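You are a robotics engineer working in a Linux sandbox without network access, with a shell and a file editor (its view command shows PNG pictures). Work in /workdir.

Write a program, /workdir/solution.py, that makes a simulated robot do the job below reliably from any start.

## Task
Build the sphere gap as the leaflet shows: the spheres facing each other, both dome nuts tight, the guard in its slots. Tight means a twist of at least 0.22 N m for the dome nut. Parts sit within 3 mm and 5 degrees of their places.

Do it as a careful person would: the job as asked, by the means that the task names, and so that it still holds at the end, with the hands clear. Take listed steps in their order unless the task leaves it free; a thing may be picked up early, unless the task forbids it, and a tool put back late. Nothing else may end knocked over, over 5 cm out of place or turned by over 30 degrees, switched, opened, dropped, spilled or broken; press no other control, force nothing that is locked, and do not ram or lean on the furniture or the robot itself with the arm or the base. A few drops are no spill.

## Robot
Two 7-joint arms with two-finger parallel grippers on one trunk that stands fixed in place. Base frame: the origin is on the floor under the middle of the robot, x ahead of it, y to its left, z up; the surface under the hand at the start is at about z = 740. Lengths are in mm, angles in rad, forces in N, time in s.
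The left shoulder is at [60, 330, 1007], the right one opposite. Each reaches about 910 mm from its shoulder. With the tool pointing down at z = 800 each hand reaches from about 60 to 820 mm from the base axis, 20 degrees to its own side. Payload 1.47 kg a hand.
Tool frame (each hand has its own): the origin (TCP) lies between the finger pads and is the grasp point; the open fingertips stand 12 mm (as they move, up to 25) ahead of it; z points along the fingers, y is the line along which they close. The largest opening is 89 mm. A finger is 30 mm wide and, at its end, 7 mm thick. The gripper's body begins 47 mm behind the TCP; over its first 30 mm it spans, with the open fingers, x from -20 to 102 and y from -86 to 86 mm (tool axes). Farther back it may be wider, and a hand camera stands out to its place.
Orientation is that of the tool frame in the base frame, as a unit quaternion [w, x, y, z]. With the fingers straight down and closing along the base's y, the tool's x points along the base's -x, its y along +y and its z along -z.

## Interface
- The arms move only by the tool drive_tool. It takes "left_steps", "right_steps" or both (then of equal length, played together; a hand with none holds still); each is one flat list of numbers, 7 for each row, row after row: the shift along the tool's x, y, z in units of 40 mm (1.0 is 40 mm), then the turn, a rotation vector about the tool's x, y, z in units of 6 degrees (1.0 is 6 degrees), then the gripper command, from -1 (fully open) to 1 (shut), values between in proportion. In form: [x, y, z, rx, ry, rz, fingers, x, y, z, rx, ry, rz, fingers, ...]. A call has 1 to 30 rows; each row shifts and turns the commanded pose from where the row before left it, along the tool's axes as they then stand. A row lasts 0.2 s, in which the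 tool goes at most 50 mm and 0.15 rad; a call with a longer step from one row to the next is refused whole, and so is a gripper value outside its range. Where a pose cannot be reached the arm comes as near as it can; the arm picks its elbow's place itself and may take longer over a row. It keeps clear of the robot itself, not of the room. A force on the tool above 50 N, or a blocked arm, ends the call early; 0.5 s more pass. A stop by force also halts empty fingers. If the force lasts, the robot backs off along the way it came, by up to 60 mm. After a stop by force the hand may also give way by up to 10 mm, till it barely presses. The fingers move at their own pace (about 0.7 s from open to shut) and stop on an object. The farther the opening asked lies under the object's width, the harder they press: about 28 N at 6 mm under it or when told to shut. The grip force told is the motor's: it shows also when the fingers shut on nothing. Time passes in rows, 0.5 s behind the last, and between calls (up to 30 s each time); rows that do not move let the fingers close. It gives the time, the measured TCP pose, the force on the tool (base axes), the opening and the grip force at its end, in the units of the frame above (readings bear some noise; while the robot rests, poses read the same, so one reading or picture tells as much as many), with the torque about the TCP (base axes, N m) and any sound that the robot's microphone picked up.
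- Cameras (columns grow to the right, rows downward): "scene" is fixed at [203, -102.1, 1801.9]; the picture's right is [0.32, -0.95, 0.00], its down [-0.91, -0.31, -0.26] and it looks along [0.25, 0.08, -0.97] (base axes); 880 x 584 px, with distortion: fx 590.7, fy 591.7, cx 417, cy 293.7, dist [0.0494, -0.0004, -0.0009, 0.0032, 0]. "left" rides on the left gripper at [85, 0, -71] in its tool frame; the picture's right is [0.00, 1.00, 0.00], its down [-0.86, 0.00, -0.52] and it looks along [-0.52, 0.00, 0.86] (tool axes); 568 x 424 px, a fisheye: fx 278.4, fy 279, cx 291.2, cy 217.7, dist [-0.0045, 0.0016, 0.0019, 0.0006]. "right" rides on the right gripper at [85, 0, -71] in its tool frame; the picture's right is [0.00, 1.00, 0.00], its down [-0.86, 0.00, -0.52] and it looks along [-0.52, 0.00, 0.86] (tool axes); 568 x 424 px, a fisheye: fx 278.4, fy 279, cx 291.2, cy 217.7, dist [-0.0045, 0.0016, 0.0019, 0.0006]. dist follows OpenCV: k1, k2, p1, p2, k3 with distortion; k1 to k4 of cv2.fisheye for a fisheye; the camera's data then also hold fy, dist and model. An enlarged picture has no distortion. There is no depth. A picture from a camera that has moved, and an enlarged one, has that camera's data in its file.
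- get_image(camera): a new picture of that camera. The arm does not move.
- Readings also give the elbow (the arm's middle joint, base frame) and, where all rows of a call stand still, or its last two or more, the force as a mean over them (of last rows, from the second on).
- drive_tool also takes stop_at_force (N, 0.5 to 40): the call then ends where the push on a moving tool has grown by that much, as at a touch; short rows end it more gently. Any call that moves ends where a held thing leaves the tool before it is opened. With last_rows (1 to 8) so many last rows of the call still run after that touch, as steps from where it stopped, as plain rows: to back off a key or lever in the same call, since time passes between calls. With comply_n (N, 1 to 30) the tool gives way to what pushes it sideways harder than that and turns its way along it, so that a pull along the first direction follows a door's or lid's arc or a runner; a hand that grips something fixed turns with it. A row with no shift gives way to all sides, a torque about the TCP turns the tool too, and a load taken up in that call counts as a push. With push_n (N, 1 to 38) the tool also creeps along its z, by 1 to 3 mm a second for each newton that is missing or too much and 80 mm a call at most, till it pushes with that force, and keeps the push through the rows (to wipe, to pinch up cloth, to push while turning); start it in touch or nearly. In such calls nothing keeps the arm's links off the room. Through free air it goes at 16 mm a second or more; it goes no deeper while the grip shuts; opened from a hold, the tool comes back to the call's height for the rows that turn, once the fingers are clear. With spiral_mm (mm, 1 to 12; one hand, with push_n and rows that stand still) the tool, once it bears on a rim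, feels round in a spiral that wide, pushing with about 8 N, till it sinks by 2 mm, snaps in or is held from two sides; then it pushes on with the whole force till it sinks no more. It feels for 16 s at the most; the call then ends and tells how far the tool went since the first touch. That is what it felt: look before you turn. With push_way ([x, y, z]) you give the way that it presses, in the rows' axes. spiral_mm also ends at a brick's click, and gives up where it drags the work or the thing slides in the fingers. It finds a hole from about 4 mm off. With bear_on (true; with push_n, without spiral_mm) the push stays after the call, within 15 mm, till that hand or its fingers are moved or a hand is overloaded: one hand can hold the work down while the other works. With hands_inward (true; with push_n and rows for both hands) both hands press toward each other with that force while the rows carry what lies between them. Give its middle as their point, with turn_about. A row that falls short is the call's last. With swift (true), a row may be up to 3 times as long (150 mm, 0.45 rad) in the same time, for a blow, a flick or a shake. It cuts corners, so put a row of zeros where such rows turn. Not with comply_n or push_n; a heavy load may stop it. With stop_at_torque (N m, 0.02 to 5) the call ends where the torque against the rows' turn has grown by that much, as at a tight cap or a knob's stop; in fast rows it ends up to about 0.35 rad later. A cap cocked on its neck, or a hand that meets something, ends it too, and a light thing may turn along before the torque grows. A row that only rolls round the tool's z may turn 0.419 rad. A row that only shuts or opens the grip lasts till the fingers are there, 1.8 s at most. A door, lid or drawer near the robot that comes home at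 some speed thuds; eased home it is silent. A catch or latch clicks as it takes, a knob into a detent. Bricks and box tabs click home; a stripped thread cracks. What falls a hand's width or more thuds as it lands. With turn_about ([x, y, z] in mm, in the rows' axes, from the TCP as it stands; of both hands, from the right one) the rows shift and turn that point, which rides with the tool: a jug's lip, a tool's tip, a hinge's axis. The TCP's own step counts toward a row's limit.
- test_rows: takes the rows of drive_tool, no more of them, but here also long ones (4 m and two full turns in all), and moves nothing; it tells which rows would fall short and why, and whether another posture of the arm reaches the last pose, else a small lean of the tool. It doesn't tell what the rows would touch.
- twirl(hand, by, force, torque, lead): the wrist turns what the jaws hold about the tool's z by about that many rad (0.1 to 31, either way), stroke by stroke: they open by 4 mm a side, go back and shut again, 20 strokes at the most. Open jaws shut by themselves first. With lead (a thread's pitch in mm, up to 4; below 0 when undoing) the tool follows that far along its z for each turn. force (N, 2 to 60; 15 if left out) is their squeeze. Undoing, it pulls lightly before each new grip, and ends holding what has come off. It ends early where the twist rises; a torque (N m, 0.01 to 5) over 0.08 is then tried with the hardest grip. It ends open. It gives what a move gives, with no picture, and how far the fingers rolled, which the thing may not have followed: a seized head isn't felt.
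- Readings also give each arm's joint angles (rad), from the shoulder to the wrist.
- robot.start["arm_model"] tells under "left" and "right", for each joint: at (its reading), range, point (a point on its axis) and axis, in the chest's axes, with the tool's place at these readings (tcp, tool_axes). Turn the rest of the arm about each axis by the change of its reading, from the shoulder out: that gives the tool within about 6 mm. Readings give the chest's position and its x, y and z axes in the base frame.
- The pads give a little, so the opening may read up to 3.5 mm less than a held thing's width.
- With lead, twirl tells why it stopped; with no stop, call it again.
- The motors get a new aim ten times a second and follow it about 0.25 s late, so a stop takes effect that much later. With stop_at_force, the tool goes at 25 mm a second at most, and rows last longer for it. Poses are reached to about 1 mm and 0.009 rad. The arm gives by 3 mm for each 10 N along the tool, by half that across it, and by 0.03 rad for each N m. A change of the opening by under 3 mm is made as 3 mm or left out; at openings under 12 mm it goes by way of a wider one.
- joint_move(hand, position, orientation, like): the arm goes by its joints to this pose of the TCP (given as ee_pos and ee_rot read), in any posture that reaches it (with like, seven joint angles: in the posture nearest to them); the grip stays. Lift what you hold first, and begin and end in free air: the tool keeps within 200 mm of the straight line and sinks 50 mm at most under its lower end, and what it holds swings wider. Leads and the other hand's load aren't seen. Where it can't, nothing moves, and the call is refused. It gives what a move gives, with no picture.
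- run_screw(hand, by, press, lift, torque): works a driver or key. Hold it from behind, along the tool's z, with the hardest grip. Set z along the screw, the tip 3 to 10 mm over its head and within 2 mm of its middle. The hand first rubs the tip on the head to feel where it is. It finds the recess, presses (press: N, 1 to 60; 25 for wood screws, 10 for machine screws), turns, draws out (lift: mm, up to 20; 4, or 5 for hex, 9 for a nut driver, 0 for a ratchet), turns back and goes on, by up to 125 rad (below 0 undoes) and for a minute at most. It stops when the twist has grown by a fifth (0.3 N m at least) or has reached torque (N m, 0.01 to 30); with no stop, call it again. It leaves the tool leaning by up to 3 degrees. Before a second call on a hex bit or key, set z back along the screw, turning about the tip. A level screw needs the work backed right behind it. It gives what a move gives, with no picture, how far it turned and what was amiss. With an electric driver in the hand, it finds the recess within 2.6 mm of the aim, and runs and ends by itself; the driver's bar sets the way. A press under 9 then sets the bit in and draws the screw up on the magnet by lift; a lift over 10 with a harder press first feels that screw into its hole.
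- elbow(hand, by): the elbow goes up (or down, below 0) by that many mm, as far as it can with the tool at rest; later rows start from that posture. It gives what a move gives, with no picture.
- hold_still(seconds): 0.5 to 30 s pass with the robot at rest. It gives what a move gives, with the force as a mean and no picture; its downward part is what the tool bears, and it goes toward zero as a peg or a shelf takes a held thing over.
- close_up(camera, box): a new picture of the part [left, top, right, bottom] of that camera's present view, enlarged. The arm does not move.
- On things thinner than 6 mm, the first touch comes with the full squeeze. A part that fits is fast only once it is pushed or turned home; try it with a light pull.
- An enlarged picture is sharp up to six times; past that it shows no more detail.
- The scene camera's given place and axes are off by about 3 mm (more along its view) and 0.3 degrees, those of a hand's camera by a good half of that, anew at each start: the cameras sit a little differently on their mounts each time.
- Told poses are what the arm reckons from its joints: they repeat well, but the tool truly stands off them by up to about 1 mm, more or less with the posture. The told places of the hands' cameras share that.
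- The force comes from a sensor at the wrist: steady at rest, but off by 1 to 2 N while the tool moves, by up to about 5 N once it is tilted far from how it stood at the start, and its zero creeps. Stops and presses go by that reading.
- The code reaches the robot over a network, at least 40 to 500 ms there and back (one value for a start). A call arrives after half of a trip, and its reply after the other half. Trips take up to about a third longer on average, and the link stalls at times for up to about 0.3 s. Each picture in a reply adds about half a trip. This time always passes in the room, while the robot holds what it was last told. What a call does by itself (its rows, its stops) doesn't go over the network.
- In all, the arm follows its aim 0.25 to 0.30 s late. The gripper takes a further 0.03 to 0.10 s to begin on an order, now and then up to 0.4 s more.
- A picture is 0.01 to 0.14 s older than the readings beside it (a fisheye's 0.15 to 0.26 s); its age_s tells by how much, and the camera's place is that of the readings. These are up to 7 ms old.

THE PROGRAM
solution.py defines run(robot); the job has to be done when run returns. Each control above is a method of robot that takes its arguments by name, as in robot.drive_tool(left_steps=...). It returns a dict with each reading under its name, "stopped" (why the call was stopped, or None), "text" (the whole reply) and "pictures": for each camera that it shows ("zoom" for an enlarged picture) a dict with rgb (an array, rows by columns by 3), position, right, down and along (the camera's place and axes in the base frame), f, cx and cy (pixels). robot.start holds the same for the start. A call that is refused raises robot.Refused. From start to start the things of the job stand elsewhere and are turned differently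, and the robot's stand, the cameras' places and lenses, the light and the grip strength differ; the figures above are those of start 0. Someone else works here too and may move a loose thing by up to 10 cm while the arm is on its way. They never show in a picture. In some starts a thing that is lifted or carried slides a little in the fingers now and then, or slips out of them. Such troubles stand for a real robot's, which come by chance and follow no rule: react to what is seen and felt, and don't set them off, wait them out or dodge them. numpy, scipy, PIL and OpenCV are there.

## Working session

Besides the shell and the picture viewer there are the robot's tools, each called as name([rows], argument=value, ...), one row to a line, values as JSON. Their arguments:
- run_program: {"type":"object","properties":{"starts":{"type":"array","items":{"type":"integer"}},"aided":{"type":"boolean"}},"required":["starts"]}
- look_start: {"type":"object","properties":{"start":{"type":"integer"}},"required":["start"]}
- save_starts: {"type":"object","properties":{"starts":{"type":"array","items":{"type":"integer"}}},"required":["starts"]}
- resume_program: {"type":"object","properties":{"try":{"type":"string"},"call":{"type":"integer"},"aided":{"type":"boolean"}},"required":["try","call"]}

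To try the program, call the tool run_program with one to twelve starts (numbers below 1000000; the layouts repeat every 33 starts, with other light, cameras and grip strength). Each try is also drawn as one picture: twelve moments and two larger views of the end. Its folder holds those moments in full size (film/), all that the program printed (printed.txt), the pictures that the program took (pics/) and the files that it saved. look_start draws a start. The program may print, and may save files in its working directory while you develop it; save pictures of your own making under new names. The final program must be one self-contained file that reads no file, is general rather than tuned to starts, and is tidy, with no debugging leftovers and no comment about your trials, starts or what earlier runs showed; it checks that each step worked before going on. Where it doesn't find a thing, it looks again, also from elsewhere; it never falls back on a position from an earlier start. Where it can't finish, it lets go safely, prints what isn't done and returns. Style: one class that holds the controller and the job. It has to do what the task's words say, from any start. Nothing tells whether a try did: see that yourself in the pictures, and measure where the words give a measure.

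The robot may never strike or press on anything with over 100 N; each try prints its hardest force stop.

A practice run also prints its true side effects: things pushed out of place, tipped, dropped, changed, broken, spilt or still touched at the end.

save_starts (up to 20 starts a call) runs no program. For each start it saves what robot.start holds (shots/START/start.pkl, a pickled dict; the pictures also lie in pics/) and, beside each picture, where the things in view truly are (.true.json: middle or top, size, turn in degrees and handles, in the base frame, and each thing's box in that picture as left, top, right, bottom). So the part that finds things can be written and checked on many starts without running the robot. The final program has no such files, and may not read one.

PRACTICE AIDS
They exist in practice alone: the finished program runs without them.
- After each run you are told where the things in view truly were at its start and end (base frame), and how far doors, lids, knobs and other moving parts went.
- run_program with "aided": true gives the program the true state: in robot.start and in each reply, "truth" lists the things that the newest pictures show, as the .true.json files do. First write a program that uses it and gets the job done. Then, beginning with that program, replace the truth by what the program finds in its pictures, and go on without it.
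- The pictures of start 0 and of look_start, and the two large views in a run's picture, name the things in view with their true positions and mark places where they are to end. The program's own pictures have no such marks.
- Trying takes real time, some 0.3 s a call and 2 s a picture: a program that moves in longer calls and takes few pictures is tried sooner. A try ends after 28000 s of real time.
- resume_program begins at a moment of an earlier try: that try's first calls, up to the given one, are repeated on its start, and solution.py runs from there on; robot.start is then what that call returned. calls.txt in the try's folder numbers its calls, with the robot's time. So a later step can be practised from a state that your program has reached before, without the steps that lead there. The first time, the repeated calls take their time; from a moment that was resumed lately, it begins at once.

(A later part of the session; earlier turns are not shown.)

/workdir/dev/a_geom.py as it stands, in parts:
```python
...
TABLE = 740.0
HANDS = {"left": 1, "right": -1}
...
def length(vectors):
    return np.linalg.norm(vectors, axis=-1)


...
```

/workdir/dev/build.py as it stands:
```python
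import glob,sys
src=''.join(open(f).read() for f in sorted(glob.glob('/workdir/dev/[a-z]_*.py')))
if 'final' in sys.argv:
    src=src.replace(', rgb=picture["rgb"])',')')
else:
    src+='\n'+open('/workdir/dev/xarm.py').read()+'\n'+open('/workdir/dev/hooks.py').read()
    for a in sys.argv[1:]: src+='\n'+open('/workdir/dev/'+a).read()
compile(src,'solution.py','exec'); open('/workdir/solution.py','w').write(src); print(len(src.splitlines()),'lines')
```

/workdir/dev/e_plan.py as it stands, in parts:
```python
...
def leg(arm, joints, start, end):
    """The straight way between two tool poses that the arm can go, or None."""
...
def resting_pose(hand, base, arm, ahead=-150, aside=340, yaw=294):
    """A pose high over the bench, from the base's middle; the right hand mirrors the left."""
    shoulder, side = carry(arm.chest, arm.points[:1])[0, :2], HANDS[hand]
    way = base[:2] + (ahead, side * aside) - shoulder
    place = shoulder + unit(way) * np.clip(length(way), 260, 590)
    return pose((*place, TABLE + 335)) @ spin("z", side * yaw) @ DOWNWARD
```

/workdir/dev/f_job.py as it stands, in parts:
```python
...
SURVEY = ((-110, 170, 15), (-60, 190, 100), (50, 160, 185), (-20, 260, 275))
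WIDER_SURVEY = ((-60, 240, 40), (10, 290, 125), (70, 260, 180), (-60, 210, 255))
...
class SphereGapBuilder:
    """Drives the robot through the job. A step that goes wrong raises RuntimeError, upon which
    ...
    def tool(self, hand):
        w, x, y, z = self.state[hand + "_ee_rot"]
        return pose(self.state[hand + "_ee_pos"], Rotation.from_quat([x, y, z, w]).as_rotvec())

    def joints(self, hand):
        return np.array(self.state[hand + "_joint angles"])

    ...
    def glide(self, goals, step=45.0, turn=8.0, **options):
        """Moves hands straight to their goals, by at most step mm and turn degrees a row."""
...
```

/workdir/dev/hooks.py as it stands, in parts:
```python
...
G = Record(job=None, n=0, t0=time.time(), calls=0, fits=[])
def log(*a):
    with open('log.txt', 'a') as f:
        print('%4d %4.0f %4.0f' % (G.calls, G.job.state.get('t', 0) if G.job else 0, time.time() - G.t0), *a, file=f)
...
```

```bash
cd /workdir; cat runs/023_start100/log.txt | sed 's/array//g' | cut -c15-260; cat dev/xarm.py | grep -o "'range': [^}]*\]\]" | head -1
```

```text
 BASE [539. -61. 740.]
 (-110, 170, 15) [True, True] [1, 1] (([ 0.5, -0.2,  0.1,  1.9,  0. ,  1.4, -2.3]), [60.1, 325.8, 1305.1]) (([ 1.3, -0.5, -0.8,  2. , -0.4,  1.5, -2.3]), [67.1, -451.0, 1278.9]) 
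 (-60, 190, 100) [True, True] [1, 2] (([ 0.4, -0. ,  0.1,  1.8,  0. ,  1.4, -1. ]), [95.9, 312.0, 1302.0]) (([ 1. , -0.3, -0.7,  1.9, -0.2,  1.4, -1.1]), [72.9, -378.8, 1300.0]) 
 (50, 160, 185) [True, True] [2, 1] (([ 0.4,  0.4,  0. ,  1.2, -0. ,  1.5,  0.5]), [202.0, 268.0, 1260.9]) (([ 0.9,  0.3, -0.9,  1.5,  0.2,  1.5,  0.1]), [166.1, -260.0, 1276.0]) 
 (-20, 260, 275) [True, True] [1, 1] (([ 0.4, -0. , -0.1,  1.7, -0. ,  1.4,  1.9]), [108.1, 317.0, 1300.0]) (([ 1.1, -0.1, -1. ,  1.8, -0.1,  1.4,  1.8]), [96.0, -358.2, 1301.0]) 
 (-150, 340, 294) [True, True] [1, 2] (([ 0.4, -0.5, -0.2,  2.2, -0.1,  1.4,  2.2]), [-26.9, 370.9, 1289.1]) (([ 0.8, -0.7, -0.7,  2.2, -0.4,  1.6,  2.2]), [-28.0, -463.9, 1258.0]) 
 (-60, 240, 40) [True, True] [1, 2] (([ 1.1, -0.1, -0.7,  1.9, -0.1,  1.4, -2. ]), [88.0, 347.9, 1302.8]) (([ 2. , -1.2, -1. ,  1.8, -1. ,  2. , -1.5]), [205.0, -553.8, 1139.1]) 
 (10, 290, 125) [True, True] [2, 0] (([ 0.9,  0.1, -0.8,  1.6,  0.1,  1.4, -0.8]), [129.0, 299.9, 1295.0]) (([ 1.9, -1. , -1.2,  1.6, -0.9,  1.8, -0.4]), [187.9, -526.1, 1189.9]) 
 (70, 260, 180) [True, True] [1, 1] (([ 0.9,  0.4, -0.9,  1.3,  0.3,  1.5,  0. ]), [188.9, 237.1, 1259.0]) (([ 2.2, -0.8, -1.5,  1.4, -0.8,  1.7,  0.5]), [228.1, -466.2, 1212.0]) 
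 (-60, 210, 255) [True, True] [0, 1] (([ 1.5, -0.1, -1. ,  1.8, -0.1,  1.4,  1.8]), [101.9, 348.9, 1300.8]) (([ 1.5, -0.6, -1.1,  1.9, -0.5,  1.5,  1.9]), [103.0, -466.9, 1267.8]) 
 (-150, 340, 294) [True, True] [1, 1] (([ 1.1, -0.7, -0.7,  2.2, -0.4,  1.5,  2.6]), [21.0, 482.9, 1259.8]) (([ 1. , -0.8, -0.8,  2.1, -0.6,  1.6,  2.4]), [-10.2, -515.0, 1229.9]) 
 (-110, 170, 15) [True, True] [1, 1] (([ 2.5, -1.2, -1. ,  1.8, -1. ,  2. , -1.5]), [294.1, 457.0, 1141.1]) (([ 2.3, -1.4, -0.8,  1.9, -1.1,  2.2, -1.6]), [275.9, -520.9, 1081.0]) 
 (-60, 190, 100) [True, True] [0, 0] (([ 2.3, -1. , -1.2,  1.7, -0.9,  1.8, -0.3]), [255.1, 462.0, 1188.8]) (([ 2.1, -1.2, -1. ,  1.8, -1. ,  2. , -0.3]), [238.9, -532.0, 1133.0]) 
 (50, 160, 185) [True, True] [1, 1] (([ 2.8, -0.8, -1.7,  1.2, -0.8,  1.7,  0.9]), [276.9, 361.0, 1207.9]) (([ 2.4, -1. , -1.3,  1.4, -1. ,  1.9,  0.9]), [265.9, -453.0, 1184.0]) 
 (-20, 260, 275) [True, True] [0, 1] (([ 2. , -0.4, -1.4,  1.7, -0.4,  1.5,  2.3]), [152.1, 413.1, 1277.0]) (([ 1.8, -0.8, -1.2,  1.8, -0.7,  1.7,  2.3]), [152.0, -511.1, 1223.9]) 
 (-150, 340, 294) [True, True] [1, 1] (([ 1.3, -0.8, -0.8,  2.2, -0.5,  1.6,  2.7]), [45.0, 514.9, 1239.0]) (([ 1.2, -1. , -0.8,  2.1, -0.7,  1.8,  2.5]), [21.1, -563.0, 1187.9]) 
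 BASE [540.  90. 740.]
 (-110, 170, 15) [True, True] [1, 1] (([ 2.3, -1.6, -0.7,  1.9, -1.1,  2.4, -1.6]), [283.0, 521.8, 1054.0]) (([ 2.7, -1.4, -0.9,  1.7, -1.2,  2.2, -1.4]), [332.9, -409.0, 1096.0]) 
 (-60, 190, 100) [True, True] [1, 1] (([ 2.2, -1.4, -0.9,  1.8, -1.1,  2.2, -0.3]), [250.0, 539.0, 1100.9]) (([ 2.6, -1.2, -1. ,  1.6, -1.2,  2.1, -0.1]), [313.1, -427.0, 1131.1]) 
 (50, 160, 185) [True, True] [1, 1] (([ 2.4, -1.1, -1.2,  1.4, -1.1,  2. ,  0.9]), [275.9, 471.2, 1156.1]) (([ 2.9, -1. , -1.4,  1.1, -1.2,  2. ,  1. ]), [314.0, -341.1, 1163.0]) 
 (-20, 260, 275) [True, True] [1, 1] (([ 1.9, -1. , -1.1,  1.7, -0.9,  1.9,  2.3]), [175.0, 545.0, 1178.1]) (([ 2.3, -1. , -1.2,  1.6, -0.9,  1.8,  2.6]), [251.0, -469.1, 1188.0]) 
 (-150, 340, 294) [True, True] [1, 1] (([ 1.4, -1.2, -0.8,  2.1, -0.8,  2. ,  2.6]), [49.1, 593.1, 1145.7]) (([ 2.6, -1.7, -0.4,  2. , -1.1,  2.7, -2.7]), [328.1, -458.9, 1003.2]) 
 (-60, 240, 40) [True, True] [1, 1] (([ 2.3, -1.6, -0.7,  1.8, -1.3,  2.5, -1.4]), [275.9, 531.1, 1045.9]) (([ 2.6, -1.5, -0.8,  1.7, -1.3,  2.3, -1.1]), [329.9, -437.0, 1072.9]) 
 (10, 290, 125) [True, True] [0, 0] (([ 2.2, -1.5, -0.8,  1.6, -1.4,  2.3, -0.2]), [264.9, 534.0, 1075.1]) (([ 2.5, -1.3, -0.9,  1.5, -1.4,  2.2,  0.1]), [313.8, -453.0, 1102.0]) 
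 (70, 260, 180) [True, True] [1, 1] (([ 2.4, -1.4, -0.9,  1.3, -1.5,  2.3,  0.6]), [293.1, 490.9, 1100.0]) (([ 2.7, -1.2, -1.1,  1.2, -1.4,  2.2,  0.9]), [325.1, -395.1, 1126.0]) 
 (-60, 210, 255) [True, True] [1, 1] (([ 2.2, -1.4, -0.8,  1.8, -1.2,  2.3,  2.4]), [255.0, 541.0, 1082.0]) (([ 2.6, -1.3, -1. ,  1.7, -1.2,  2.1,  2.6]), [309.0, -444.1, 1123.0]) 
 (-150, 340, 294) [True, True] [0, 2] (([ 1.8, -1.5, -0.7,  2. , -1. ,  2.3,  2.8]), [145.1, 611.1, 1059.0]) (([ 2.6, -1.7, -0.4,  2. , -1.1,  2.7, -2.7]), [328.1, -458.9, 1002.9]) 
 (-110, 170, 15) [True, True] [1, 1] (([ 2.5, -1.7, -0.5,  1.9, -1.2,  2.6, -1.5]), [316.1, 482.0, 1019.0]) (([ 2.8, -1.4, -0.8,  1.7, -1.3,  2.3, -1.4]), [341.1, -397.0, 1080.1]) 
 (-60, 190, 100) [True, True] [0, 1] (([ 2.4, -1.6, -0.7,  1.8, -1.3,  2.4, -0.2]), [292.0, 510.9, 1053.0]) (([ 2.7, -1.3, -0.9,  1.6, -1.2,  2.2, -0.1]), [325.0, -418.0, 1110.0]) 
 (50, 160, 185) [True, True] [1, 1] (([ 2.5, -1.3, -0.9,  1.4, -1.4,  2.2,  0.9]), [310.2, 457.8, 1104.9]) (([ 2.9, -1.1, -1.2,  1.1, -1.3,  2.1,  1.1]), [323.1, -337.9, 1146.0]) 
 (-20, 260, 275) [True, True] [1, 1] (([ 2.1, -1.4, -0.8,  1.7, -1.3,  2.2,  2.5]), [247.1, 546.9, 1087.1]) (([ 2.4, -1.1, -1.1,  1.6, -1.1,  2. ,  2.7]), [279.1, -469.1, 1153.1]) 
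 (-150, 340, 294) [True, True] [1, 1] (([ 1.8, -1.6, -0.7,  2. , -1.1,  2.3,  2.9]), [148.0, 609.8, 1053.1]) (([ 2.6, -1.7, -0.5,  2. , -1.1,  2.6, -2.7]), [325.0, -465.0, 1004.9]) 
 BASE [640.  -9. 740.]
 (-110, 170, 15) [True, True] [1, 1] (([ 2.8, -1.5, -0.7,  1.5, -1.6,  2.5, -1.7]), [344.9, 399.9, 1054.9]) (([ 2.7, -1.5, -0.8,  1.5, -1.5,  2.4, -1.7]), [335.0, -427.0, 1068.0]) 
 (-60, 190, 100) [True, True] [0, 1] (([ 2.8, -1.5, -0.7,  1.3, -1.7,  2.4, -0.4]), [344.8, 391.0, 1069.0]) (([ 2.7, -1.4, -0.8,  1.4, -1.6,  2.3, -0.4]), [333.0, -419.8, 1083.0]) 
 (50, 160, 185) [False, True] [1, 1] (([ 2.9, -1.4, -0.7,  1.1, -1.9,  2.4,  0.9]), [345.0, 353.1, 1090.0]) (([ 2.8, -1.3, -0.9,  1.1, -1.7,  2.3,  0.9]), [336.9, -375.0, 1107.0]) 
 (-20, 260, 275) [False, True] [1, 1] (([ 2.8, -1.6, -0.5,  1.2, -2.1,  2.5,  2.4]), [347.0, 390.0, 1058.1]) (([ 2.7, -1.4, -0.8,  1.2, -1.7,  2.4,  2.4]), [328.9, -431.2, 1085.0]) 
 (-150, 340, 294) [False, False] [0, 2] (([ 2.4, -1.7, -0.5,  1.8, -1.5,  2.6,  3. ]), [304.2, 500.0, 1020.0]) (([ 2.4, -1.7, -0.6,  1.8, -1.5,  2.6,  3. ]), [291.0, -516.9, 1024.9]) 
 (-60, 240, 40) [True, True] [2, 1] (([ 2.7, -1.5, -0.7,  1.4, -1.7,  2.4, -1.5]), [334.2, 426.9, 1071.9]) (([ 2.6, -1.5, -0.7,  1.4, -1.7,  2.4, -1.5]), [329.8, -438.9, 1067.1]) 
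 (10, 290, 125) [True, True] [1, 1] (([ 2.7, -1.4, -0.7,  1.1, -1.9,  2.4, -0.3]), [333.0, 413.0, 1091.0]) (([ 2.7, -1.4, -0.7,  1.1, -1.9,  2.4, -0.4]), [331.0, -419.0, 1090.8]) 
 (70, 260, 180) [True, True] [1, 0] (([ 2.8, -1.4, -0.7,  1.1, -2. ,  2.4,  0.6]), [339.9, 393.1, 1085.9]) (([ 2.8, -1.4, -0.7,  1.1, -1.9,  2.4,  0.6]), [337.0, -403.1, 1087.1]) 
 (-60, 210, 255) [True, True] [1, 1] (([ 2.8, -1.6, -0.6,  1.4, -1.9,  2.5,  2.2]), [348.0, 389.0, 1053.0]) (([ 2.8, -1.6, -0.5,  1.4, -1.9,  2.6,  2.2]), [347.9, -393.1, 1046.9]) 
 (-150, 340, 294) [False, False] [1, 1] (([ 2.5, -1.7, -0.5,  1.7, -1.5,  2.6,  3. ]), [305.0, 497.9, 1019.0]) (([ 2.4, -1.7, -0.5,  1.8, -1.5,  2.6,  3. ]), [299.8, -506.1, 1018.0]) 
 (-110, 170, 15) [False, True] [3, 1] (([-1.7, -1. ,  1.2,  1.6,  1. ,  1.9,  3.1]), [138.0, 98.1, 1177.1]) (([ 2.8, -1.6, -0.6,  1.5, -1.6,  2.5, -1.7]), [344.8, -406.0, 1051.0]) 
 (-60, 190, 100) [True, True] [1, 0] (([-2. , -0.4,  2.1,  1.4,  0.3,  1.5, -1.3]), [161.8, 231.9, 1269.1]) (([ 2.8, -1.5, -0.6,  1.4, -1.8,  2.5, -0.4]), [345.0, -398.1, 1060.0]) 
 (50, 160, 185) [True, False] [1, 1] (([-2.2, -0.7,  2. ,  1.1,  0.6,  1.7,  0. ]), [217.9, 194.1, 1219.1]) (([ 3. , -1.5, -0.6,  1.1, -2. ,  2.4,  0.8]), [347.0, -352.0, 1083.0]) 
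 (-20, 260, 275) [True, False] [1, 1] (([-2.1, -0.8,  1.6,  1.3,  0.8,  1.7,  1.3]), [216.9, 181.1, 1210.9]) (([ 2.9, -1.6, -0.5,  1.3, -2.1,  2.6,  2.3]), [348.0, -392.0, 1051.9]) 
 (-150, 340, 294) [True, False] [1, 1] (([-1.7, -0.8,  1.1,  1.9,  0.7,  1.7,  1.4]), [124.1, 140.8, 1228.1]) (([ 2.4, -1.7, -0.5,  1.8, -1.5,  2.6,  3. ]), [301.0, -504.9, 1016.0]) 
 BASE [ 440. -110.  740.]
 (-110, 170, 15) [True, False] [1, 1] (([-0.1, -0.5,  0.7,  2.1,  0.3,  1.4, -2.4]), [-29.1, 289.1, 1288.0]) (([-0.8, -0.9,  0.6,  2.3,  0.4,  1.7,  3.1]), [-67.9, -169.9, 1222.8]) 
 (-60, 190, 100) [True, True] [1, 1] (([-0.5, -0.5,  0.9,  2. ,  0.4,  1.5, -1.1]), [-10.0, 246.9, 1284.0]) (([ 0.4, -0.5, -0.2,  2.2, -0.1,  1.5, -1.2]), [-36.9, -378.2, 1284.0]) 
 (50, 160, 185) [True, True] [1, 1] (([-1.4, -0.5,  1.7,  1.6,  0.5,  1.5,  0.3]), [89.0, 182.0, 1264.0]) (([ 0.2, -0.2, -0. ,  1.9, -0. ,  1.4,  0.2]), [67.9, -330.0, 1305.0]) 
 (-20, 260, 275) [True, True] [1, 1] (([-1.1, -0.9,  1. ,  1.9,  0.7,  1.7,  1.5]), [10.0, 126.9, 1218.9]) (([-0.1, -0.4,  0. ,  2.1,  0. ,  1.4,  1.5]), [-6.0, -321.8, 1297.0]) 
 (-150, 340, 294) [True, True] [1, 2] (([-0.9, -1.2,  0.6,  2.3,  0.6,  1.9,  1.6]), [-70.8, 111.0, 1160.1]) (([-0.3, -0.7, -0.1,  2.3, -0.1,  1.5,  1.6]), [-96.0, -289.9, 1257.2]) 
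 (-60, 240, 40) [True, True] [1, 2] (([ 0.1, -0.4,  0.3,  2.1,  0.1,  1.4, -2. ]), [-1.0, 320.9, 1298.1]) (([ 1.1, -0.9, -0.7,  2.2, -0.5,  1.7, -1.9]), [3.8, -525.1, 1225.0]) 
 (10, 290, 125) [True, True] [1, 1] (([-0.1, -0.2,  0.5,  1.9,  0.1,  1.4, -0.7]), [43.0, 304.9, 1302.9]) (([ 0.9, -0.4, -0.8,  2. , -0.3,  1.5, -0.8]), [27.9, -427.0, 1285.9]) 
 (70, 260, 180) [True, True] [1, 1] (([-0.2,  0. ,  0.5,  1.7, -0. ,  1.4,  0.4]), [114.3, 311.1, 1299.1]) (([ 0.8, -0.1, -0.8,  1.8, -0.1,  1.4, -0. ]), [82.8, -359.2, 1302.1]) 
 (-60, 210, 255) [True, True] [1, 1] (([-0.2, -0.4,  0.7,  2. ,  0.2,  1.4,  1.7]), [-6.0, 279.9, 1293.1]) (([ 0.5, -0.6, -0.3,  2.2, -0.2,  1.5,  1.6]), [-36.0, -405.2, 1278.9]) 
 (-150, 340, 294) [True, True] [0, 2] (([-0.3, -0.9,  0.4,  2.3,  0.3,  1.6,  2. ]), [-116.0, 251.0, 1233.0]) (([ 0.2, -0.8, -0.4,  2.3, -0.3,  1.6,  1.9]), [-120.0, -382.1, 1237.9]) 
 (-110, 170, 15) [True, True] [1, 0] (([ 0.8, -0.3, -0. ,  2.1, -0. ,  1.4, -2.1]), [33.1, 364.1, 1300.8]) (([ 1.8, -1.4, -0.7,  2.2, -0.8,  2.1, -1.6]), [162.8, -591.1, 1106.8]) 
 (-60, 190, 100) [True, True] [0, 1] (([ 0.6, -0.2,  0. ,  2. ,  0. ,  1.4, -0.7]), [42.1, 340.1, 1303.9]) (([ 1.5, -1. , -0.8,  2.2, -0.7,  1.8, -0.6]), [81.1, -565.1, 1188.9]) 
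 (50, 160, 185) [True, True] [1, 2] (([ 0.5,  0.1,  0.1,  1.6, -0. ,  1.4,  0.7]), [133.1, 283.9, 1292.0]) (([ 1.5, -0.5, -1.1,  1.9, -0.4,  1.5,  0.6]), [100.0, -441.0, 1280.0]) 
 (-20, 260, 275) [True, True] [1, 1] (([ 0.4, -0.3,  0.1,  2. ,  0. ,  1.4,  2.1]), [35.1, 337.8, 1304.1]) (([ 0.9, -0.6, -0.7,  2.1, -0.4,  1.5,  1.9]), [2.0, -448.9, 1273.0]) 
 (-150, 340, 294) [True, True] [1, 2] (([ 0.4, -0.7,  0. ,  2.4,  0. ,  1.5,  2.4]), [-90.1, 386.0, 1257.9]) (([ 0.5, -1. , -0.6,  2.3, -0.5,  1.7,  2.1]), [-115.0, -466.1, 1206.1]) 
'range': [[-3.05433, 3.05433], [-2.02458, 2.05949], [-3.05433, 3.05433], [-0.05236, 3.15905], [-3.05433, 3.05433], [-1.65806, 3.10669], [-3.05433, 3.05433]], 'point': [[60.0, 330.0, 0.0], [60.0, 330.0, 0.0], [31.0, 373.8, 288.3], [76.1, 348.2, 296.7], [379.0, 170.6, 295.7], [379.0, 170.6, 295.7], [443.8, 131.0, 198.7]], 'axis': [[0.0, 0.0, -1.0], [0.834, 0.5518, 0.0], [0.0989, -0.1494, -0.9838], [0.5039, 0.86, -0.08], [-0.832, 0.5082, 0.2226], [0.5213, 0.8534, 0.0001], [0.0007, -0.0006, 1.0]], 'slides': [False, False, False, False, False, False, False], 'tcp': [443.7, 131.1, 48.9], 'tool_axes': [[-1.0, 0.0005, 0.0007], [0.0005, 1.0, 0.0006], [-0.0007, 0.0006, -1.0]]
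```

```bash
cd /workdir/dev; cat > x10.py <<'E'
def run(robot):
    g = G.job = SphereGapBuilder(robot); REST = ((-150, 340, 294),)
    for B in ((539, -61), (540, 90), (640, -9), (440, -110), (490, 140)):
        B = np.array([*B, TABLE]); log('BASE', B)
        for S in SURVEY + REST + WIDER_SURVEY + REST + SURVEY + REST:
            goals = {h: resting_pose(h, B, g.arms[h], *S) for h in HANDS}
            ok = [bool(leg(g.arms[h], g.joints(h), g.tool(h), goals[h])) for h in HANDS]
            r = g.glide(goals)
            if S in REST or not all(ok) or r: log(S, ok, [round(length(g.tool(h)[:3, 3] - goals[h][:3, 3])) for h in HANDS], *[(g.joints(h), g.state[h + '_elbow']) for h in HANDS], r or '')
            if S in REST:
                txt = []
                for h in HANDS:
                    try: r = robot.elbow(hand=h, by=200); g.state.update(r); txt.append(r['text'][:150].replace('\n', ' '))
                    except robot.Refused as e: txt.append('REFUSED %s' % e)
                log('   elbow', [round(length(g.tool(h)[:3, 3] - goals[h][:3, 3])) for h in HANDS], *[(g.joints(h), g.state[h + '_elbow']) for h in HANDS], txt if G.n < 2 or 'REFUSED' in str(txt) else ''); G.n += 1
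E
python3 build.py x10.py
```

```text
1786 lines
```

run_program(starts=[100], aided=true)

```text
start 100: the program ran to its end; ended at 327 s after 116 calls; force stops 0; side effects: none; picture: runs/024_start100/film.png
truly, at the start (base frame, mm): electrode post middle [611.0, 215.0, 812.0], turned -5.0 degrees; sphere electrode middle [394.0, 162.0, 761.0], turned -107.0 degrees; electrode post middle [434.0, -67.0, 802.0], turned 113.0 degrees; sphere electrode middle [638.0, -2.0, 757.0], turned 96.0 degrees; spark guard middle [542.0, -310.0, 824.0], turned 7.0 degrees; dome nut middle [635.0, -325.0, 752.0], turned 76.0 degrees; dome nut middle [423.0, -158.0, 752.0], turned -85.0 degrees; electrode holder middle [506.0, 164.0, 760.0], turned -92.0 degrees; varistor middle [440.0, -450.0, 751.0], turned -90.0 degrees; leaflet middle [752.0, -62.0, 873.0], turned -86.0 degrees; arrester housing middle [560.0, -470.0, 791.0], turned -90.0 degrees; varistor middle [440.0, -520.0, 751.0], turned -90.0 degrees
truly, at the end (base frame, mm): electrode post middle [611.0, 215.0, 812.0], turned -5.0 degrees; sphere electrode middle [394.0, 162.0, 761.0], turned -107.0 degrees; electrode post middle [434.0, -67.0, 802.0], turned 113.0 degrees; sphere electrode middle [638.0, -2.0, 757.0], turned 96.0 degrees; spark guard middle [542.0, -310.0, 824.0], turned 7.0 degrees; dome nut middle [635.0, -325.0, 752.0], turned 76.0 degrees; dome nut middle [423.0, -158.0, 752.0], turned -85.0 degrees; varistor middle [440.0, -450.0, 751.0], turned -90.0 degrees
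```

```bash
cd /workdir; cat runs/024_start100/log.txt | sed 's/array//g' | cut -c5-560
```

```text
    0    0 BASE [539. -61. 740.]
   12   12 (-150, 340, 294) [True, True] [1, 2] (([ 0.4, -0.5, -0.2,  2.2, -0.1,  1.4,  2.2]), [-26.9, 371.9, 1289.1]) (([ 0.8, -0.7, -0.7,  2.2, -0.4,  1.6,  2.2]), [-28.0, -461.9, 1259.0]) 
   14   19    elbow [1, 0] (([ 0.4, -0.5, -0.2,  2.2, -0.1,  1.4,  2.2]), [-26.0, 370.9, 1289.0]) (([ 0.3, -0.5, -0.4,  2.2, -0.2,  1.5,  2. ]), [-33.8, -377.0, 1285.0]) ['t: 12.9 left_ee_pos: [389.4, 278.6, 1075.7] left_ee_rot: [0.0, 0.542, 0.84, 0.001] left_force: [0.1, -0.1, -0.2] left_wrist_torque: [0.02, 0.02, 0.0] ', 't: 14.4 left_ee_pos: [389.3, 278.7, 1075.7] left_ee_rot: [0.0, 0.542, 0.84, 0.001] left_force: [0.2, -0.2, -0.2] left_wrist_torque: [0.02, 0.03, 0.01]']
   32   38 (-150, 340, 294) [True, True] [0, 1] (([ 1.1, -0.7, -0.7,  2.2, -0.4,  1.5,  2.6]), [21.1, 483.7, 1258.9]) (([ 2. ,  0.6, -2.5,  2.2,  0.4,  1.5,  1.4]), [22.8, -189.8, 1267.1]) 
   35   41    elbow [0, 1] (([ 0.6, -0.5, -0.4,  2.2, -0.2,  1.5,  2.3]), [-14.7, 407.9, 1283.9]) (([ 2.4,  0.5, -2.7,  2.2,  0.2,  1.5,  1.6]), [-3.0, -237.2, 1283.3]) ['t: 33.5 left_ee_pos: [388.9, 278.6, 1074.7] left_ee_rot: [-0.002, 0.545, 0.839, 0.0] left_force: [0.2, -0.2, -0.1] left_wrist_torque: [0.03, 0.03, 0.0', 't: 34.7 left_ee_pos: [389.2, 278.9, 1074.9] left_ee_rot: [-0.002, 0.545, 0.839, 0.001] left_force: [0.4, 0.0, 0.0] left_wrist_torque: [0.0, 0.07, 0.0]']
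   43   49 (-110, 170, 15) [True, False] [0, 1] (([ 2. , -0.5, -1.1,  1.9, -0.5,  1.5, -1.9]), [152.1, 429.9, 1272.0]) (([ 1.9,  0.9, -2.2,  2. ,  0.7,  1.7,  3. ]), [33.0, -120.0, 1216.0]) 
   60   67 (-150, 340, 294) [True, True] [1, 2] (([ 1.9,  1. , -2.3,  2.1,  0.7,  1.8,  1.4]), [22.0, 107.0, 1200.1]) (([ 2.3,  0.6, -2.7,  2.2,  0.2,  1.5,  1.5]), [0.1, -229.0, 1280.0]) 
   62   70    elbow [1, 1] (([ 2.8,  0.5, -2.8,  2.2,  0.2,  1.5,  2. ]), [-35.9, 280.1, 1284.0]) (([ 2.5,  0.5, -2.8,  2.2,  0.2,  1.4,  1.6]), [-10.8, -254.2, 1285.7]) 
   62   70 BASE [540.  90. 740.]
   66   73 (-110, 170, 15) [False, False] [1, 1] (([ 2. ,  0.7, -2.2,  2. ,  0.6,  1.6,  3.1]), [25.9, 154.7, 1244.9]) (([ 1.5,  1.5, -2.4,  1.7,  1.3,  2.3,  3.1]), [108.9, -44.1, 1073.0]) 
   82   92 (-150, 340, 294) [True, True] [1, 1] (([ 2.3,  0.5, -2.7,  2.2,  0.2,  1.5,  1.5]), [11.0, 237.2, 1286.1]) (([ 1.6,  1.3, -2.3,  2.1,  0.9,  2.1,  1.2]), [86.9, -55.0, 1118.1]) 
   86   95    elbow [1, 1] (([ 2.5,  0.5, -2.9,  2.2,  0.1,  1.4,  1.6]), [-3.8, 269.0, 1291.0]) (([ 2.7,  0.5, -2.7,  2.2,  0.2,  1.5,  2. ]), [-34.0, -263.1, 1280.9]) 
   90  100 (-60, 240, 40) [False, False] [10, 13] (([ 1.5,  0.8, -2.1,  1.9,  0.7,  1.7,  3.1]), [117.0, 132.1, 1221.1]) (([ 1. ,  1.7, -2.6,  1.7,  1.6,  2.7,  3.1]), [233.0, -87.9, 1018.9]) 
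   91  102 (10, 290, 125) [False, False] [80, 89] (([ 1.3,  1. , -2.1,  1.9,  0.9,  1.9,  3.1]), [161.0, 108.1, 1178.0]) (([ 1. ,  1.7, -2.6,  1.7,  1.6,  2.7,  3.1]), [233.0, -87.9, 1018.9]) 
  103  114 (-150, 340, 294) [True, True] [1, 1] (([ 1.7,  0.7, -2.4,  2.1,  0.5,  1.6,  1.2]), [70.1, 159.0, 1251.1]) (([ 1.1,  1.7, -2.6,  2. ,  1.1,  2.5,  0.9]), [208.0, -71.9, 1023.0]) 
  106  118    elbow [2, 1] (([ 2.3,  0.5, -2.7,  2.2,  0.2,  1.5,  1.5]), [11.0, 237.9, 1286.0]) (([ 2.1,  0.9, -2.3,  2.1,  0.6,  1.7,  1.6]), [-4.9, -138.9, 1225.9]) 
  110  121 (-110, 170, 15) [False, False] [1, 1] (([ 1.9,  0.8, -2.2,  2. ,  0.6,  1.6,  3. ]), [32.1, 143.2, 1236.8]) (([ 1.5,  1.5, -2.3,  1.7,  1.3,  2.3,  3.1]), [104.1, -43.8, 1075.8]) 
  127  142 (-150, 340, 294) [True, True] [2, 1] (([ 2.3,  0.5, -2.7,  2.2,  0.2,  1.5,  1.5]), [10.1, 242.2, 1286.9]) (([ 1.6,  1.3, -2.3,  2.1,  0.9,  2.1,  1.3]), [84.7, -55.9, 1122.0]) 
  130  145    elbow [1, 1] (([ 2.5,  0.5, -2.9,  2.2,  0.1,  1.4,  1.6]), [-3.1, 272.1, 1292.1]) (([ 3. ,  0.5, -2.8,  2.2,  0.1,  1.5,  2.1]), [-31.8, -295.0, 1288.1]) 
  130  145 BASE [640.  -9. 740.]
  136  150 (-110, 170, 15) [False, False] [1, 1] (([ 1.3,  1.2, -2.1,  1.5,  1.2,  2.1,  3. ]), [170.1, 81.9, 1130.0]) (([ 1.4,  1. , -1.9,  1.6,  0.9,  1.8,  3.1]), [138.0, -105.9, 1187.0]) 
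  153  170 (-150, 340, 294) [True, True] [1, 1] (([ 1.3,  1. , -2.1,  1.8,  0.9,  1.9,  1.2]), [162.8, 111.2, 1180.0]) (([ 1.5,  0.7, -2. ,  1.9,  0.7,  1.6,  1.4]), [124.9, -151.9, 1236.9]) 
  156  174    elbow [1, 1] (([ 2. ,  0.3, -2.2,  1.9,  0.3,  1.4,  1.8]), [72.2, 256.2, 1294.8]) (([ 2.3,  0.2, -2.5,  1.9,  0.1,  1.4,  1.8]), [67.0, -290.9, 1302.1]) 
  175  194 (-150, 340, 294) [True, True] [0, 1] (([ 2.4,  0.2, -2.5,  1.9,  0.1,  1.4,  1.9]), [63.0, 292.2, 1302.1]) (([ 2.3,  0.2, -2.5,  1.9,  0.1,  1.4,  1.8]), [67.0, -290.0, 1302.0]) 
  177  195    elbow [0, 1] (([ 2.4,  0.2, -2.5,  1.9,  0.1,  1.4,  1.9]), [63.8, 292.1, 1301.9]) (([ 2.3,  0.2, -2.5,  1.9,  0.1,  1.4,  1.8]), [66.9, -291.0, 1302.0]) 
  191  211 (50, 160, 185) [False, False] [1, 2] (([ 2.9, -0.6, -2.3,  1.1, -0.4,  1.6,  0.6]), [248.0, 341.1, 1237.0]) (([ 2.8, -0.6, -2.2,  1.1, -0.4,  1.6,  0.6]), [248.1, -347.0, 1236.8]) 
  196  217 (-150, 340, 294) [True, True] [1, 1] (([ 2.4,  0.2, -2.5,  1.9,  0.1,  1.4,  1.9]), [66.1, 293.0, 1302.0]) (([ 2.3,  0.2, -2.5,  1.9,  0.1,  1.4,  1.8]), [67.1, -291.0, 1302.0]) 
  198  219    elbow [1, 1] (([ 2.4,  0.2, -2.5,  1.9,  0.1,  1.4,  1.9]), [66.1, 293.0, 1302.0]) (([ 2.3,  0.2, -2.5,  1.9,  0.1,  1.4,  1.8]), [68.1, -291.1, 1301.8]) 
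  198  219 BASE [ 440. -110.  740.]
  204  224 (-110, 170, 15) [False, False] [2, 1] (([ 1.7,  1.6, -2.5,  1.9,  1.2,  2.5,  3. ]), [62.1, 33.1, 1030.1]) (([ 2.1,  1.1, -2.5,  2.3,  0.6,  1.8,  2.9]), [-35.0, -113.1, 1187.9]) 
  206  227 STOP drive_tool stopped in row 7 (left hand): the arm was blocked (arm near the other arm); the commanded pose is now the measured one
  206  227 (-60, 190, 100) [True, False] [46, 46] (([ 1.6,  1.7, -2.6,  1.9,  1.3,  2.6,  2.3]), [89.0, 33.9, 1019.9]) (([ 2. ,  1.1, -2.5,  2.3,  0.6,  1.8,  3. ]), [-16.9, -102.0, 1182.2]) stopped in row 7 (left hand): the arm was blocked (arm near the other arm); the commanded pose is now the measured one
  218  239 (-150, 340, 294) [True, True] [2, 1] (([ 1.4,  1.7, -2.6,  2.2,  0.8,  2.5,  0.9]), [122.0, 39.0, 1023.9]) (([ 2.1,  0.8, -2.8,  2.3,  0.3,  1.6,  1.2]), [-14.0, -166.3, 1244.0]) 
  221  243    elbow [2, 1] (([ 2.6,  0.9, -2.6,  2.3,  0.4,  1.7,  1.9]), [-110.1, 207.8, 1217.9]) (([ 2.2,  0.8, -2.9,  2.3,  0.2,  1.6,  1.3]), [-32.0, -183.9, 1249.9]) 
  226  247 STOP drive_tool stopped in row 14 (left hand): the arm was blocked (arm near the robot's body); the commanded pose is now the measured one
  226  247 (-60, 240, 40) [False, False] [14, 14] (([ 1.4,  1.7, -2.6,  1.9,  1.2,  2.6,  2.9]), [147.1, 45.1, 1015.1]) (([ 1.7,  1. , -2.4,  2.2,  0.6,  1.8,  2.8]), [63.0, -99.8, 1195.1]) stopped in row 14 (left hand): the arm was blocked (arm near the robot's body); the commanded pose is now the measured one
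  229  251 (10, 290, 125) [False, True] [80, 79] (([ 1.2,  1.8, -2.7,  1.9,  1.3,  2.7,  3.1]), [184.0, 60.0, 1000.0]) (([ 1.9,  0.8, -2.4,  2.2,  0.5,  1.6,  2.1]), [32.1, -138.0, 1232.0]) 
  240  263 (-150, 340, 294) [True, True] [1, 1] (([ 1.5,  1.7, -2.6,  2.2,  0.8,  2.4,  1. ]), [114.2, 37.9, 1029.1]) (([ 2. ,  0.9, -2.7,  2.3,  0.3,  1.6,  1.1]), [5.0, -147.9, 1236.0]) 
  244  266    elbow [1, 1] (([ 2.7,  0.9, -2.6,  2.3,  0.4,  1.7,  1.9]), [-111.0, 218.1, 1223.1]) (([ 2.3,  0.8, -2.9,  2.4,  0.2,  1.6,  1.3]), [-41.9, -194.1, 1250.9]) 
  248  270 (-110, 170, 15) [False, True] [6, 1] (([ 1.4,  1.8, -2.7,  1.9,  1.3,  2.7,  2.9]), [119.9, 39.1, 1000.1]) (([ 1.9,  1.2, -2.5,  2.3,  0.7,  1.9,  2.7]), [-0.2, -80.9, 1158.2]) 
  250  273 STOP drive_tool stopped in row 7 (left hand): the arm was blocked (arm near the other arm); the commanded pose is now the measured one
  250  273 (-60, 190, 100) [True, False] [46, 46] (([ 1.5,  1.7, -2.7,  1.9,  1.3,  2.7,  2.2]), [114.8, 36.9, 1006.0]) (([ 2. ,  1.1, -2.4,  2.2,  0.6,  1.8,  3. ]), [-4.9, -92.2, 1173.1]) stopped in row 7 (left hand): the arm was blocked (arm near the other arm); the commanded pose is now the measured one
  261  285 (-150, 340, 294) [True, True] [1, 2] (([ 1.4,  1.7, -2.7,  2.2,  0.8,  2.5,  0.9]), [124.0, 40.1, 1021.0]) (([ 2.1,  0.8, -2.8,  2.3,  0.2,  1.6,  1.2]), [-14.8, -165.9, 1243.8]) 
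  264  288    elbow [1, 2] (([ 2.7,  0.9, -2.6,  2.3,  0.4,  1.7,  1.9]), [-112.0, 208.0, 1217.0]) (([ 2.2,  0.8, -2.9,  2.3,  0.2,  1.6,  1.3]), [-34.0, -185.9, 1249.9]) 
  264  288 BASE [490. 140. 740.]
  268  293 (-110, 170, 15) [True, False] [1, 11] (([ 2. ,  0.9, -2.4,  2.2,  0.6,  1.7,  2.8]), [14.9, 122.9, 1216.0]) (([ 1.4,  1.7, -2.7,  1.7,  1.5,  2.7,  3.1]), [142.1, -44.0, 1014.0]) 
  271  295 STOP drive_tool stopped in row 9 (left hand): the arm was blocked (arm near the other arm); the commanded pose is now the measured one
  271  295 (-60, 190, 100) [False, True] [43, 41] (([ 1.8,  1. , -2.3,  2.1,  0.6,  1.7,  3.1]), [37.9, 110.0, 1206.1]) (([ 1.4,  1.7, -2.6,  1.7,  1.5,  2.6,  2. ]), [135.9, -43.0, 1023.0]) stopped in row 9 (left hand): the arm was blocked (arm near the other arm); the commanded pose is now the measured one
  282  308 (-150, 340, 294) [True, True] [1, 1] (([ 1.9,  0.7, -2.6,  2.2,  0.3,  1.5,  1.2]), [33.1, 187.9, 1267.1]) (([ 1.3,  1.7, -2.7,  2.1,  1. ,  2.6,  1. ]), [155.9, -48.1, 1013.1]) 
  286  311    elbow [1, 1] (([ 2.4,  0.6, -2.9,  2.2,  0.1,  1.5,  1.4]), [-14.1, 243.9, 1282.0]) (([ 2.3,  1. , -2.4,  2.2,  0.6,  1.7,  1.7]), [-62.9, -146.0, 1206.0]) 
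  289  315 (-60, 240, 40) [False, False] [10, 17] (([ 1.7,  0.8, -2.2,  2.1,  0.6,  1.6,  3. ]), [85.0, 144.0, 1237.8]) (([ 1.2,  1.7, -2.7,  1.8,  1.5,  2.7,  3.1]), [184.2, -60.1, 1015.9]) 
  297  324 (10, 290, 125) [False, True] [64, 1] (([ 0.5,  1.7, -2.7,  1.8,  1.4,  2.7,  3.1]), [328.0, 201.0, 1006.1]) (([ 1.3,  1.4, -2.2,  1.6,  1.3,  2.2, -1.4]), [162.9, -67.1, 1101.9]) 
  310  337 (-150, 340, 294) [True, True] [1, 0] (([ 0.5,  1.6, -2.6,  2.1,  1. ,  2.5,  0.2]), [334.0, 216.0, 1029.1]) (([ 1.4,  1.6, -2.6,  2.1,  1. ,  2.5,  1.1]), [124.0, -40.2, 1031.1]) 
  313  341    elbow [1, 1] (([ 1.5,  0.9, -2.4,  2.2,  0.5,  1.7,  0.9]), [112.0, 137.2, 1228.1]) (([ 2.5,  0.9, -2.4,  2.2,  0.5,  1.7,  1.8]), [-70.9, -181.0, 1229.2]) 
  317  345 STOP drive_tool stopped in row 11 (right hand): the arm was blocked; the commanded pose is now the measured one
  317  345 (-110, 170, 15) [True, False] [11, 17] (([ 2. ,  0.9, -2.4,  2.2,  0.6,  1.7,  2.7]), [13.0, 128.0, 1220.2]) (([ 1.7,  1.5, -2.4,  1.8,  1.3,  2.3,  3.1]), [63.0, -37.8, 1065.9]) stopped in row 11 (right hand): the arm was blocked; the commanded pose is now the measured one
  318  347 (-60, 190, 100) [False, False] [49, 51] (([ 1.9,  0.9, -2.4,  2.2,  0.6,  1.7,  2.8]), [22.1, 123.2, 1218.1]) (([ 1.4,  1.7, -2.7,  1.8,  1.5,  2.7,  3.1]), [139.0, -43.0, 1016.1]) 
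  319  348 (50, 160, 185) [True, False] [153, 162] (([ 2. ,  0.9, -2.4,  2.2,  0.6,  1.7,  2.7]), [19.9, 131.8, 1224.9]) (([ 1.3,  1.7, -2.7,  1.8,  1.5,  2.7,  3.1]), [151.0, -47.2, 1011.0]) 
  323  352 (-20, 260, 275) [True, False] [1, 0] (([ 2.1,  0.3, -2.4,  1.9,  0.2,  1.4,  1.3]), [64.8, 268.9, 1298.1]) (([ 1.3,  1.6, -2.4,  1.7,  1.4,  2.4,  1.2]), [178.0, -61.0, 1053.0]) 
  324  354 (-150, 340, 294) [True, True] [2, 1] (([ 2. ,  0.6, -2.7,  2.2,  0.2,  1.5,  1.2]), [18.1, 202.1, 1271.9]) (([ 1.4,  1.7, -2.6,  2.1,  1. ,  2.5,  1.1]), [144.2, -45.0, 1018.1]) 
  327  356    elbow [1, 1] (([ 2.2,  0.6, -2.8,  2.2,  0.2,  1.5,  1.3]), [-2.9, 227.1, 1278.9]) (([ 2.4,  0.9, -2.4,  2.2,  0.6,  1.7,  1.8]), [-67.8, -160.2, 1214.8]) 
```

```bash
cd /workdir/dev; cat > x10.py <<'E'
def run(robot):
    g = G.job = SphereGapBuilder(robot); REST = ((-150, 340, 294),); LIKE = np.array((0.9, -0.65, -0.65, 2.2, -0.4, 1.55, 2.3))
    for B in ((539, -61), (540, 90), (640, -9), (440, -110), (490, 140)):
        B = np.array([*B, TABLE]); log('BASE', B)
        for S in SURVEY + REST + WIDER_SURVEY + REST + SURVEY + REST:
            goals = {h: resting_pose(h, B, g.arms[h], *S) for h in HANDS}
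            ok = [bool(leg(g.arms[h], g.joints(h), g.tool(h), goals[h])) for h in HANDS]
            r = g.glide(goals)
            if S in REST or not all(ok) or r: log(S, ok, [round(length(g.tool(h)[:3, 3] - goals[h][:3, 3])) for h in HANDS], *[(g.joints(h), g.state[h + '_elbow']) for h in HANDS], r or '')
            if S in REST:
                txt = []
                if B[0] == 490 and G.n == 12:
                    for h in HANDS:
                        g.state.update(robot.joint_move(hand=h, position=g.state[h + '_ee_pos'], orientation=g.state[h + '_ee_rot'], like=[2.3, 0.5, -2.7, 2.2, 0.2, 1.5, 1.5]))
                    log('flipped', *[g.joints(h) for h in HANDS])
                for h in HANDS:
                    if np.abs(g.joints(h) - LIKE).max() < 0.6: continue
                    try: r = robot.joint_move(hand=h, position=g.state[h + '_ee_pos'], orientation=g.state[h + '_ee_rot'], like=LIKE.tolist()); g.state.update(r); txt.append((h, r['stopped'], r['text'][-120:].replace('\n', ' ')[:120 * (G.n < 4)]))
                    except robot.Refused as e: txt.append('REFUSED %s' % e)
                log('   reset', [round(length(g.tool(h)[:3, 3] - goals[h][:3, 3])) for h in HANDS], *[(g.joints(h), g.state[h + '_elbow']) for h in HANDS], txt); G.n += 1
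E
python3 build.py x10.py
```

```text
1791 lines
```

run_program(starts=[100], aided=true)

```text
start 100: the program crashed; ended at 304 s after 94 calls; force stops 0; side effects: none; picture: runs/025_start100/film.png
truly, at the start (base frame, mm): electrode post middle [611.0, 215.0, 812.0], turned -5.0 degrees; sphere electrode middle [394.0, 162.0, 761.0], turned -107.0 degrees; electrode post middle [434.0, -67.0, 802.0], turned 113.0 degrees; sphere electrode middle [638.0, -2.0, 757.0], turned 96.0 degrees; spark guard middle [542.0, -310.0, 824.0], turned 7.0 degrees; dome nut middle [635.0, -325.0, 752.0], turned 76.0 degrees; dome nut middle [423.0, -158.0, 752.0], turned -85.0 degrees; electrode holder middle [506.0, 164.0, 760.0], turned -92.0 degrees; varistor middle [440.0, -450.0, 751.0], turned -90.0 degrees; leaflet middle [752.0, -62.0, 873.0], turned -86.0 degrees; arrester housing middle [560.0, -470.0, 791.0], turned -90.0 degrees; varistor middle [440.0, -520.0, 751.0], turned -90.0 degrees
truly, at the end (base frame, mm): electrode post middle [611.0, 215.0, 812.0], turned -5.0 degrees; sphere electrode middle [394.0, 162.0, 761.0], turned -107.0 degrees; electrode post middle [434.0, -67.0, 802.0], turned 113.0 degrees; sphere electrode middle [638.0, -2.0, 757.0], turned 96.0 degrees; spark guard middle [542.0, -310.0, 824.0], turned 7.0 degrees; dome nut middle [635.0, -325.0, 752.0], turned 76.0 degrees; dome nut middle [423.0, -158.0, 752.0], turned -85.0 degrees; varistor middle [440.0, -450.0, 751.0], turned -90.0 degrees
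Traceback (most recent call last):
  File "solution.py", line 1785, in run
    g.state.update(robot.joint_move(hand=h, position=g.state[h + '_ee_pos'], orientation=g.state[h + '_ee_rot'], like=[2.3, 0.5, -2.7, 2.2, 0.2, 1.5, 1.5]))
                   ~~~~~~~~~~~~~~~~^^^^^^^^^^^^^^^^^^^^^^^^^^^^^^^^^^^^^^^^^^^^^^^^^^^^^^^^^^^^^^^^^^^^^^^^^^^^^^^^^^^^^^^^^^^^^^^^^^^^^^^^^^^^^^^^^^^^^^^^
Refused: it found no way there; nothing moved
```

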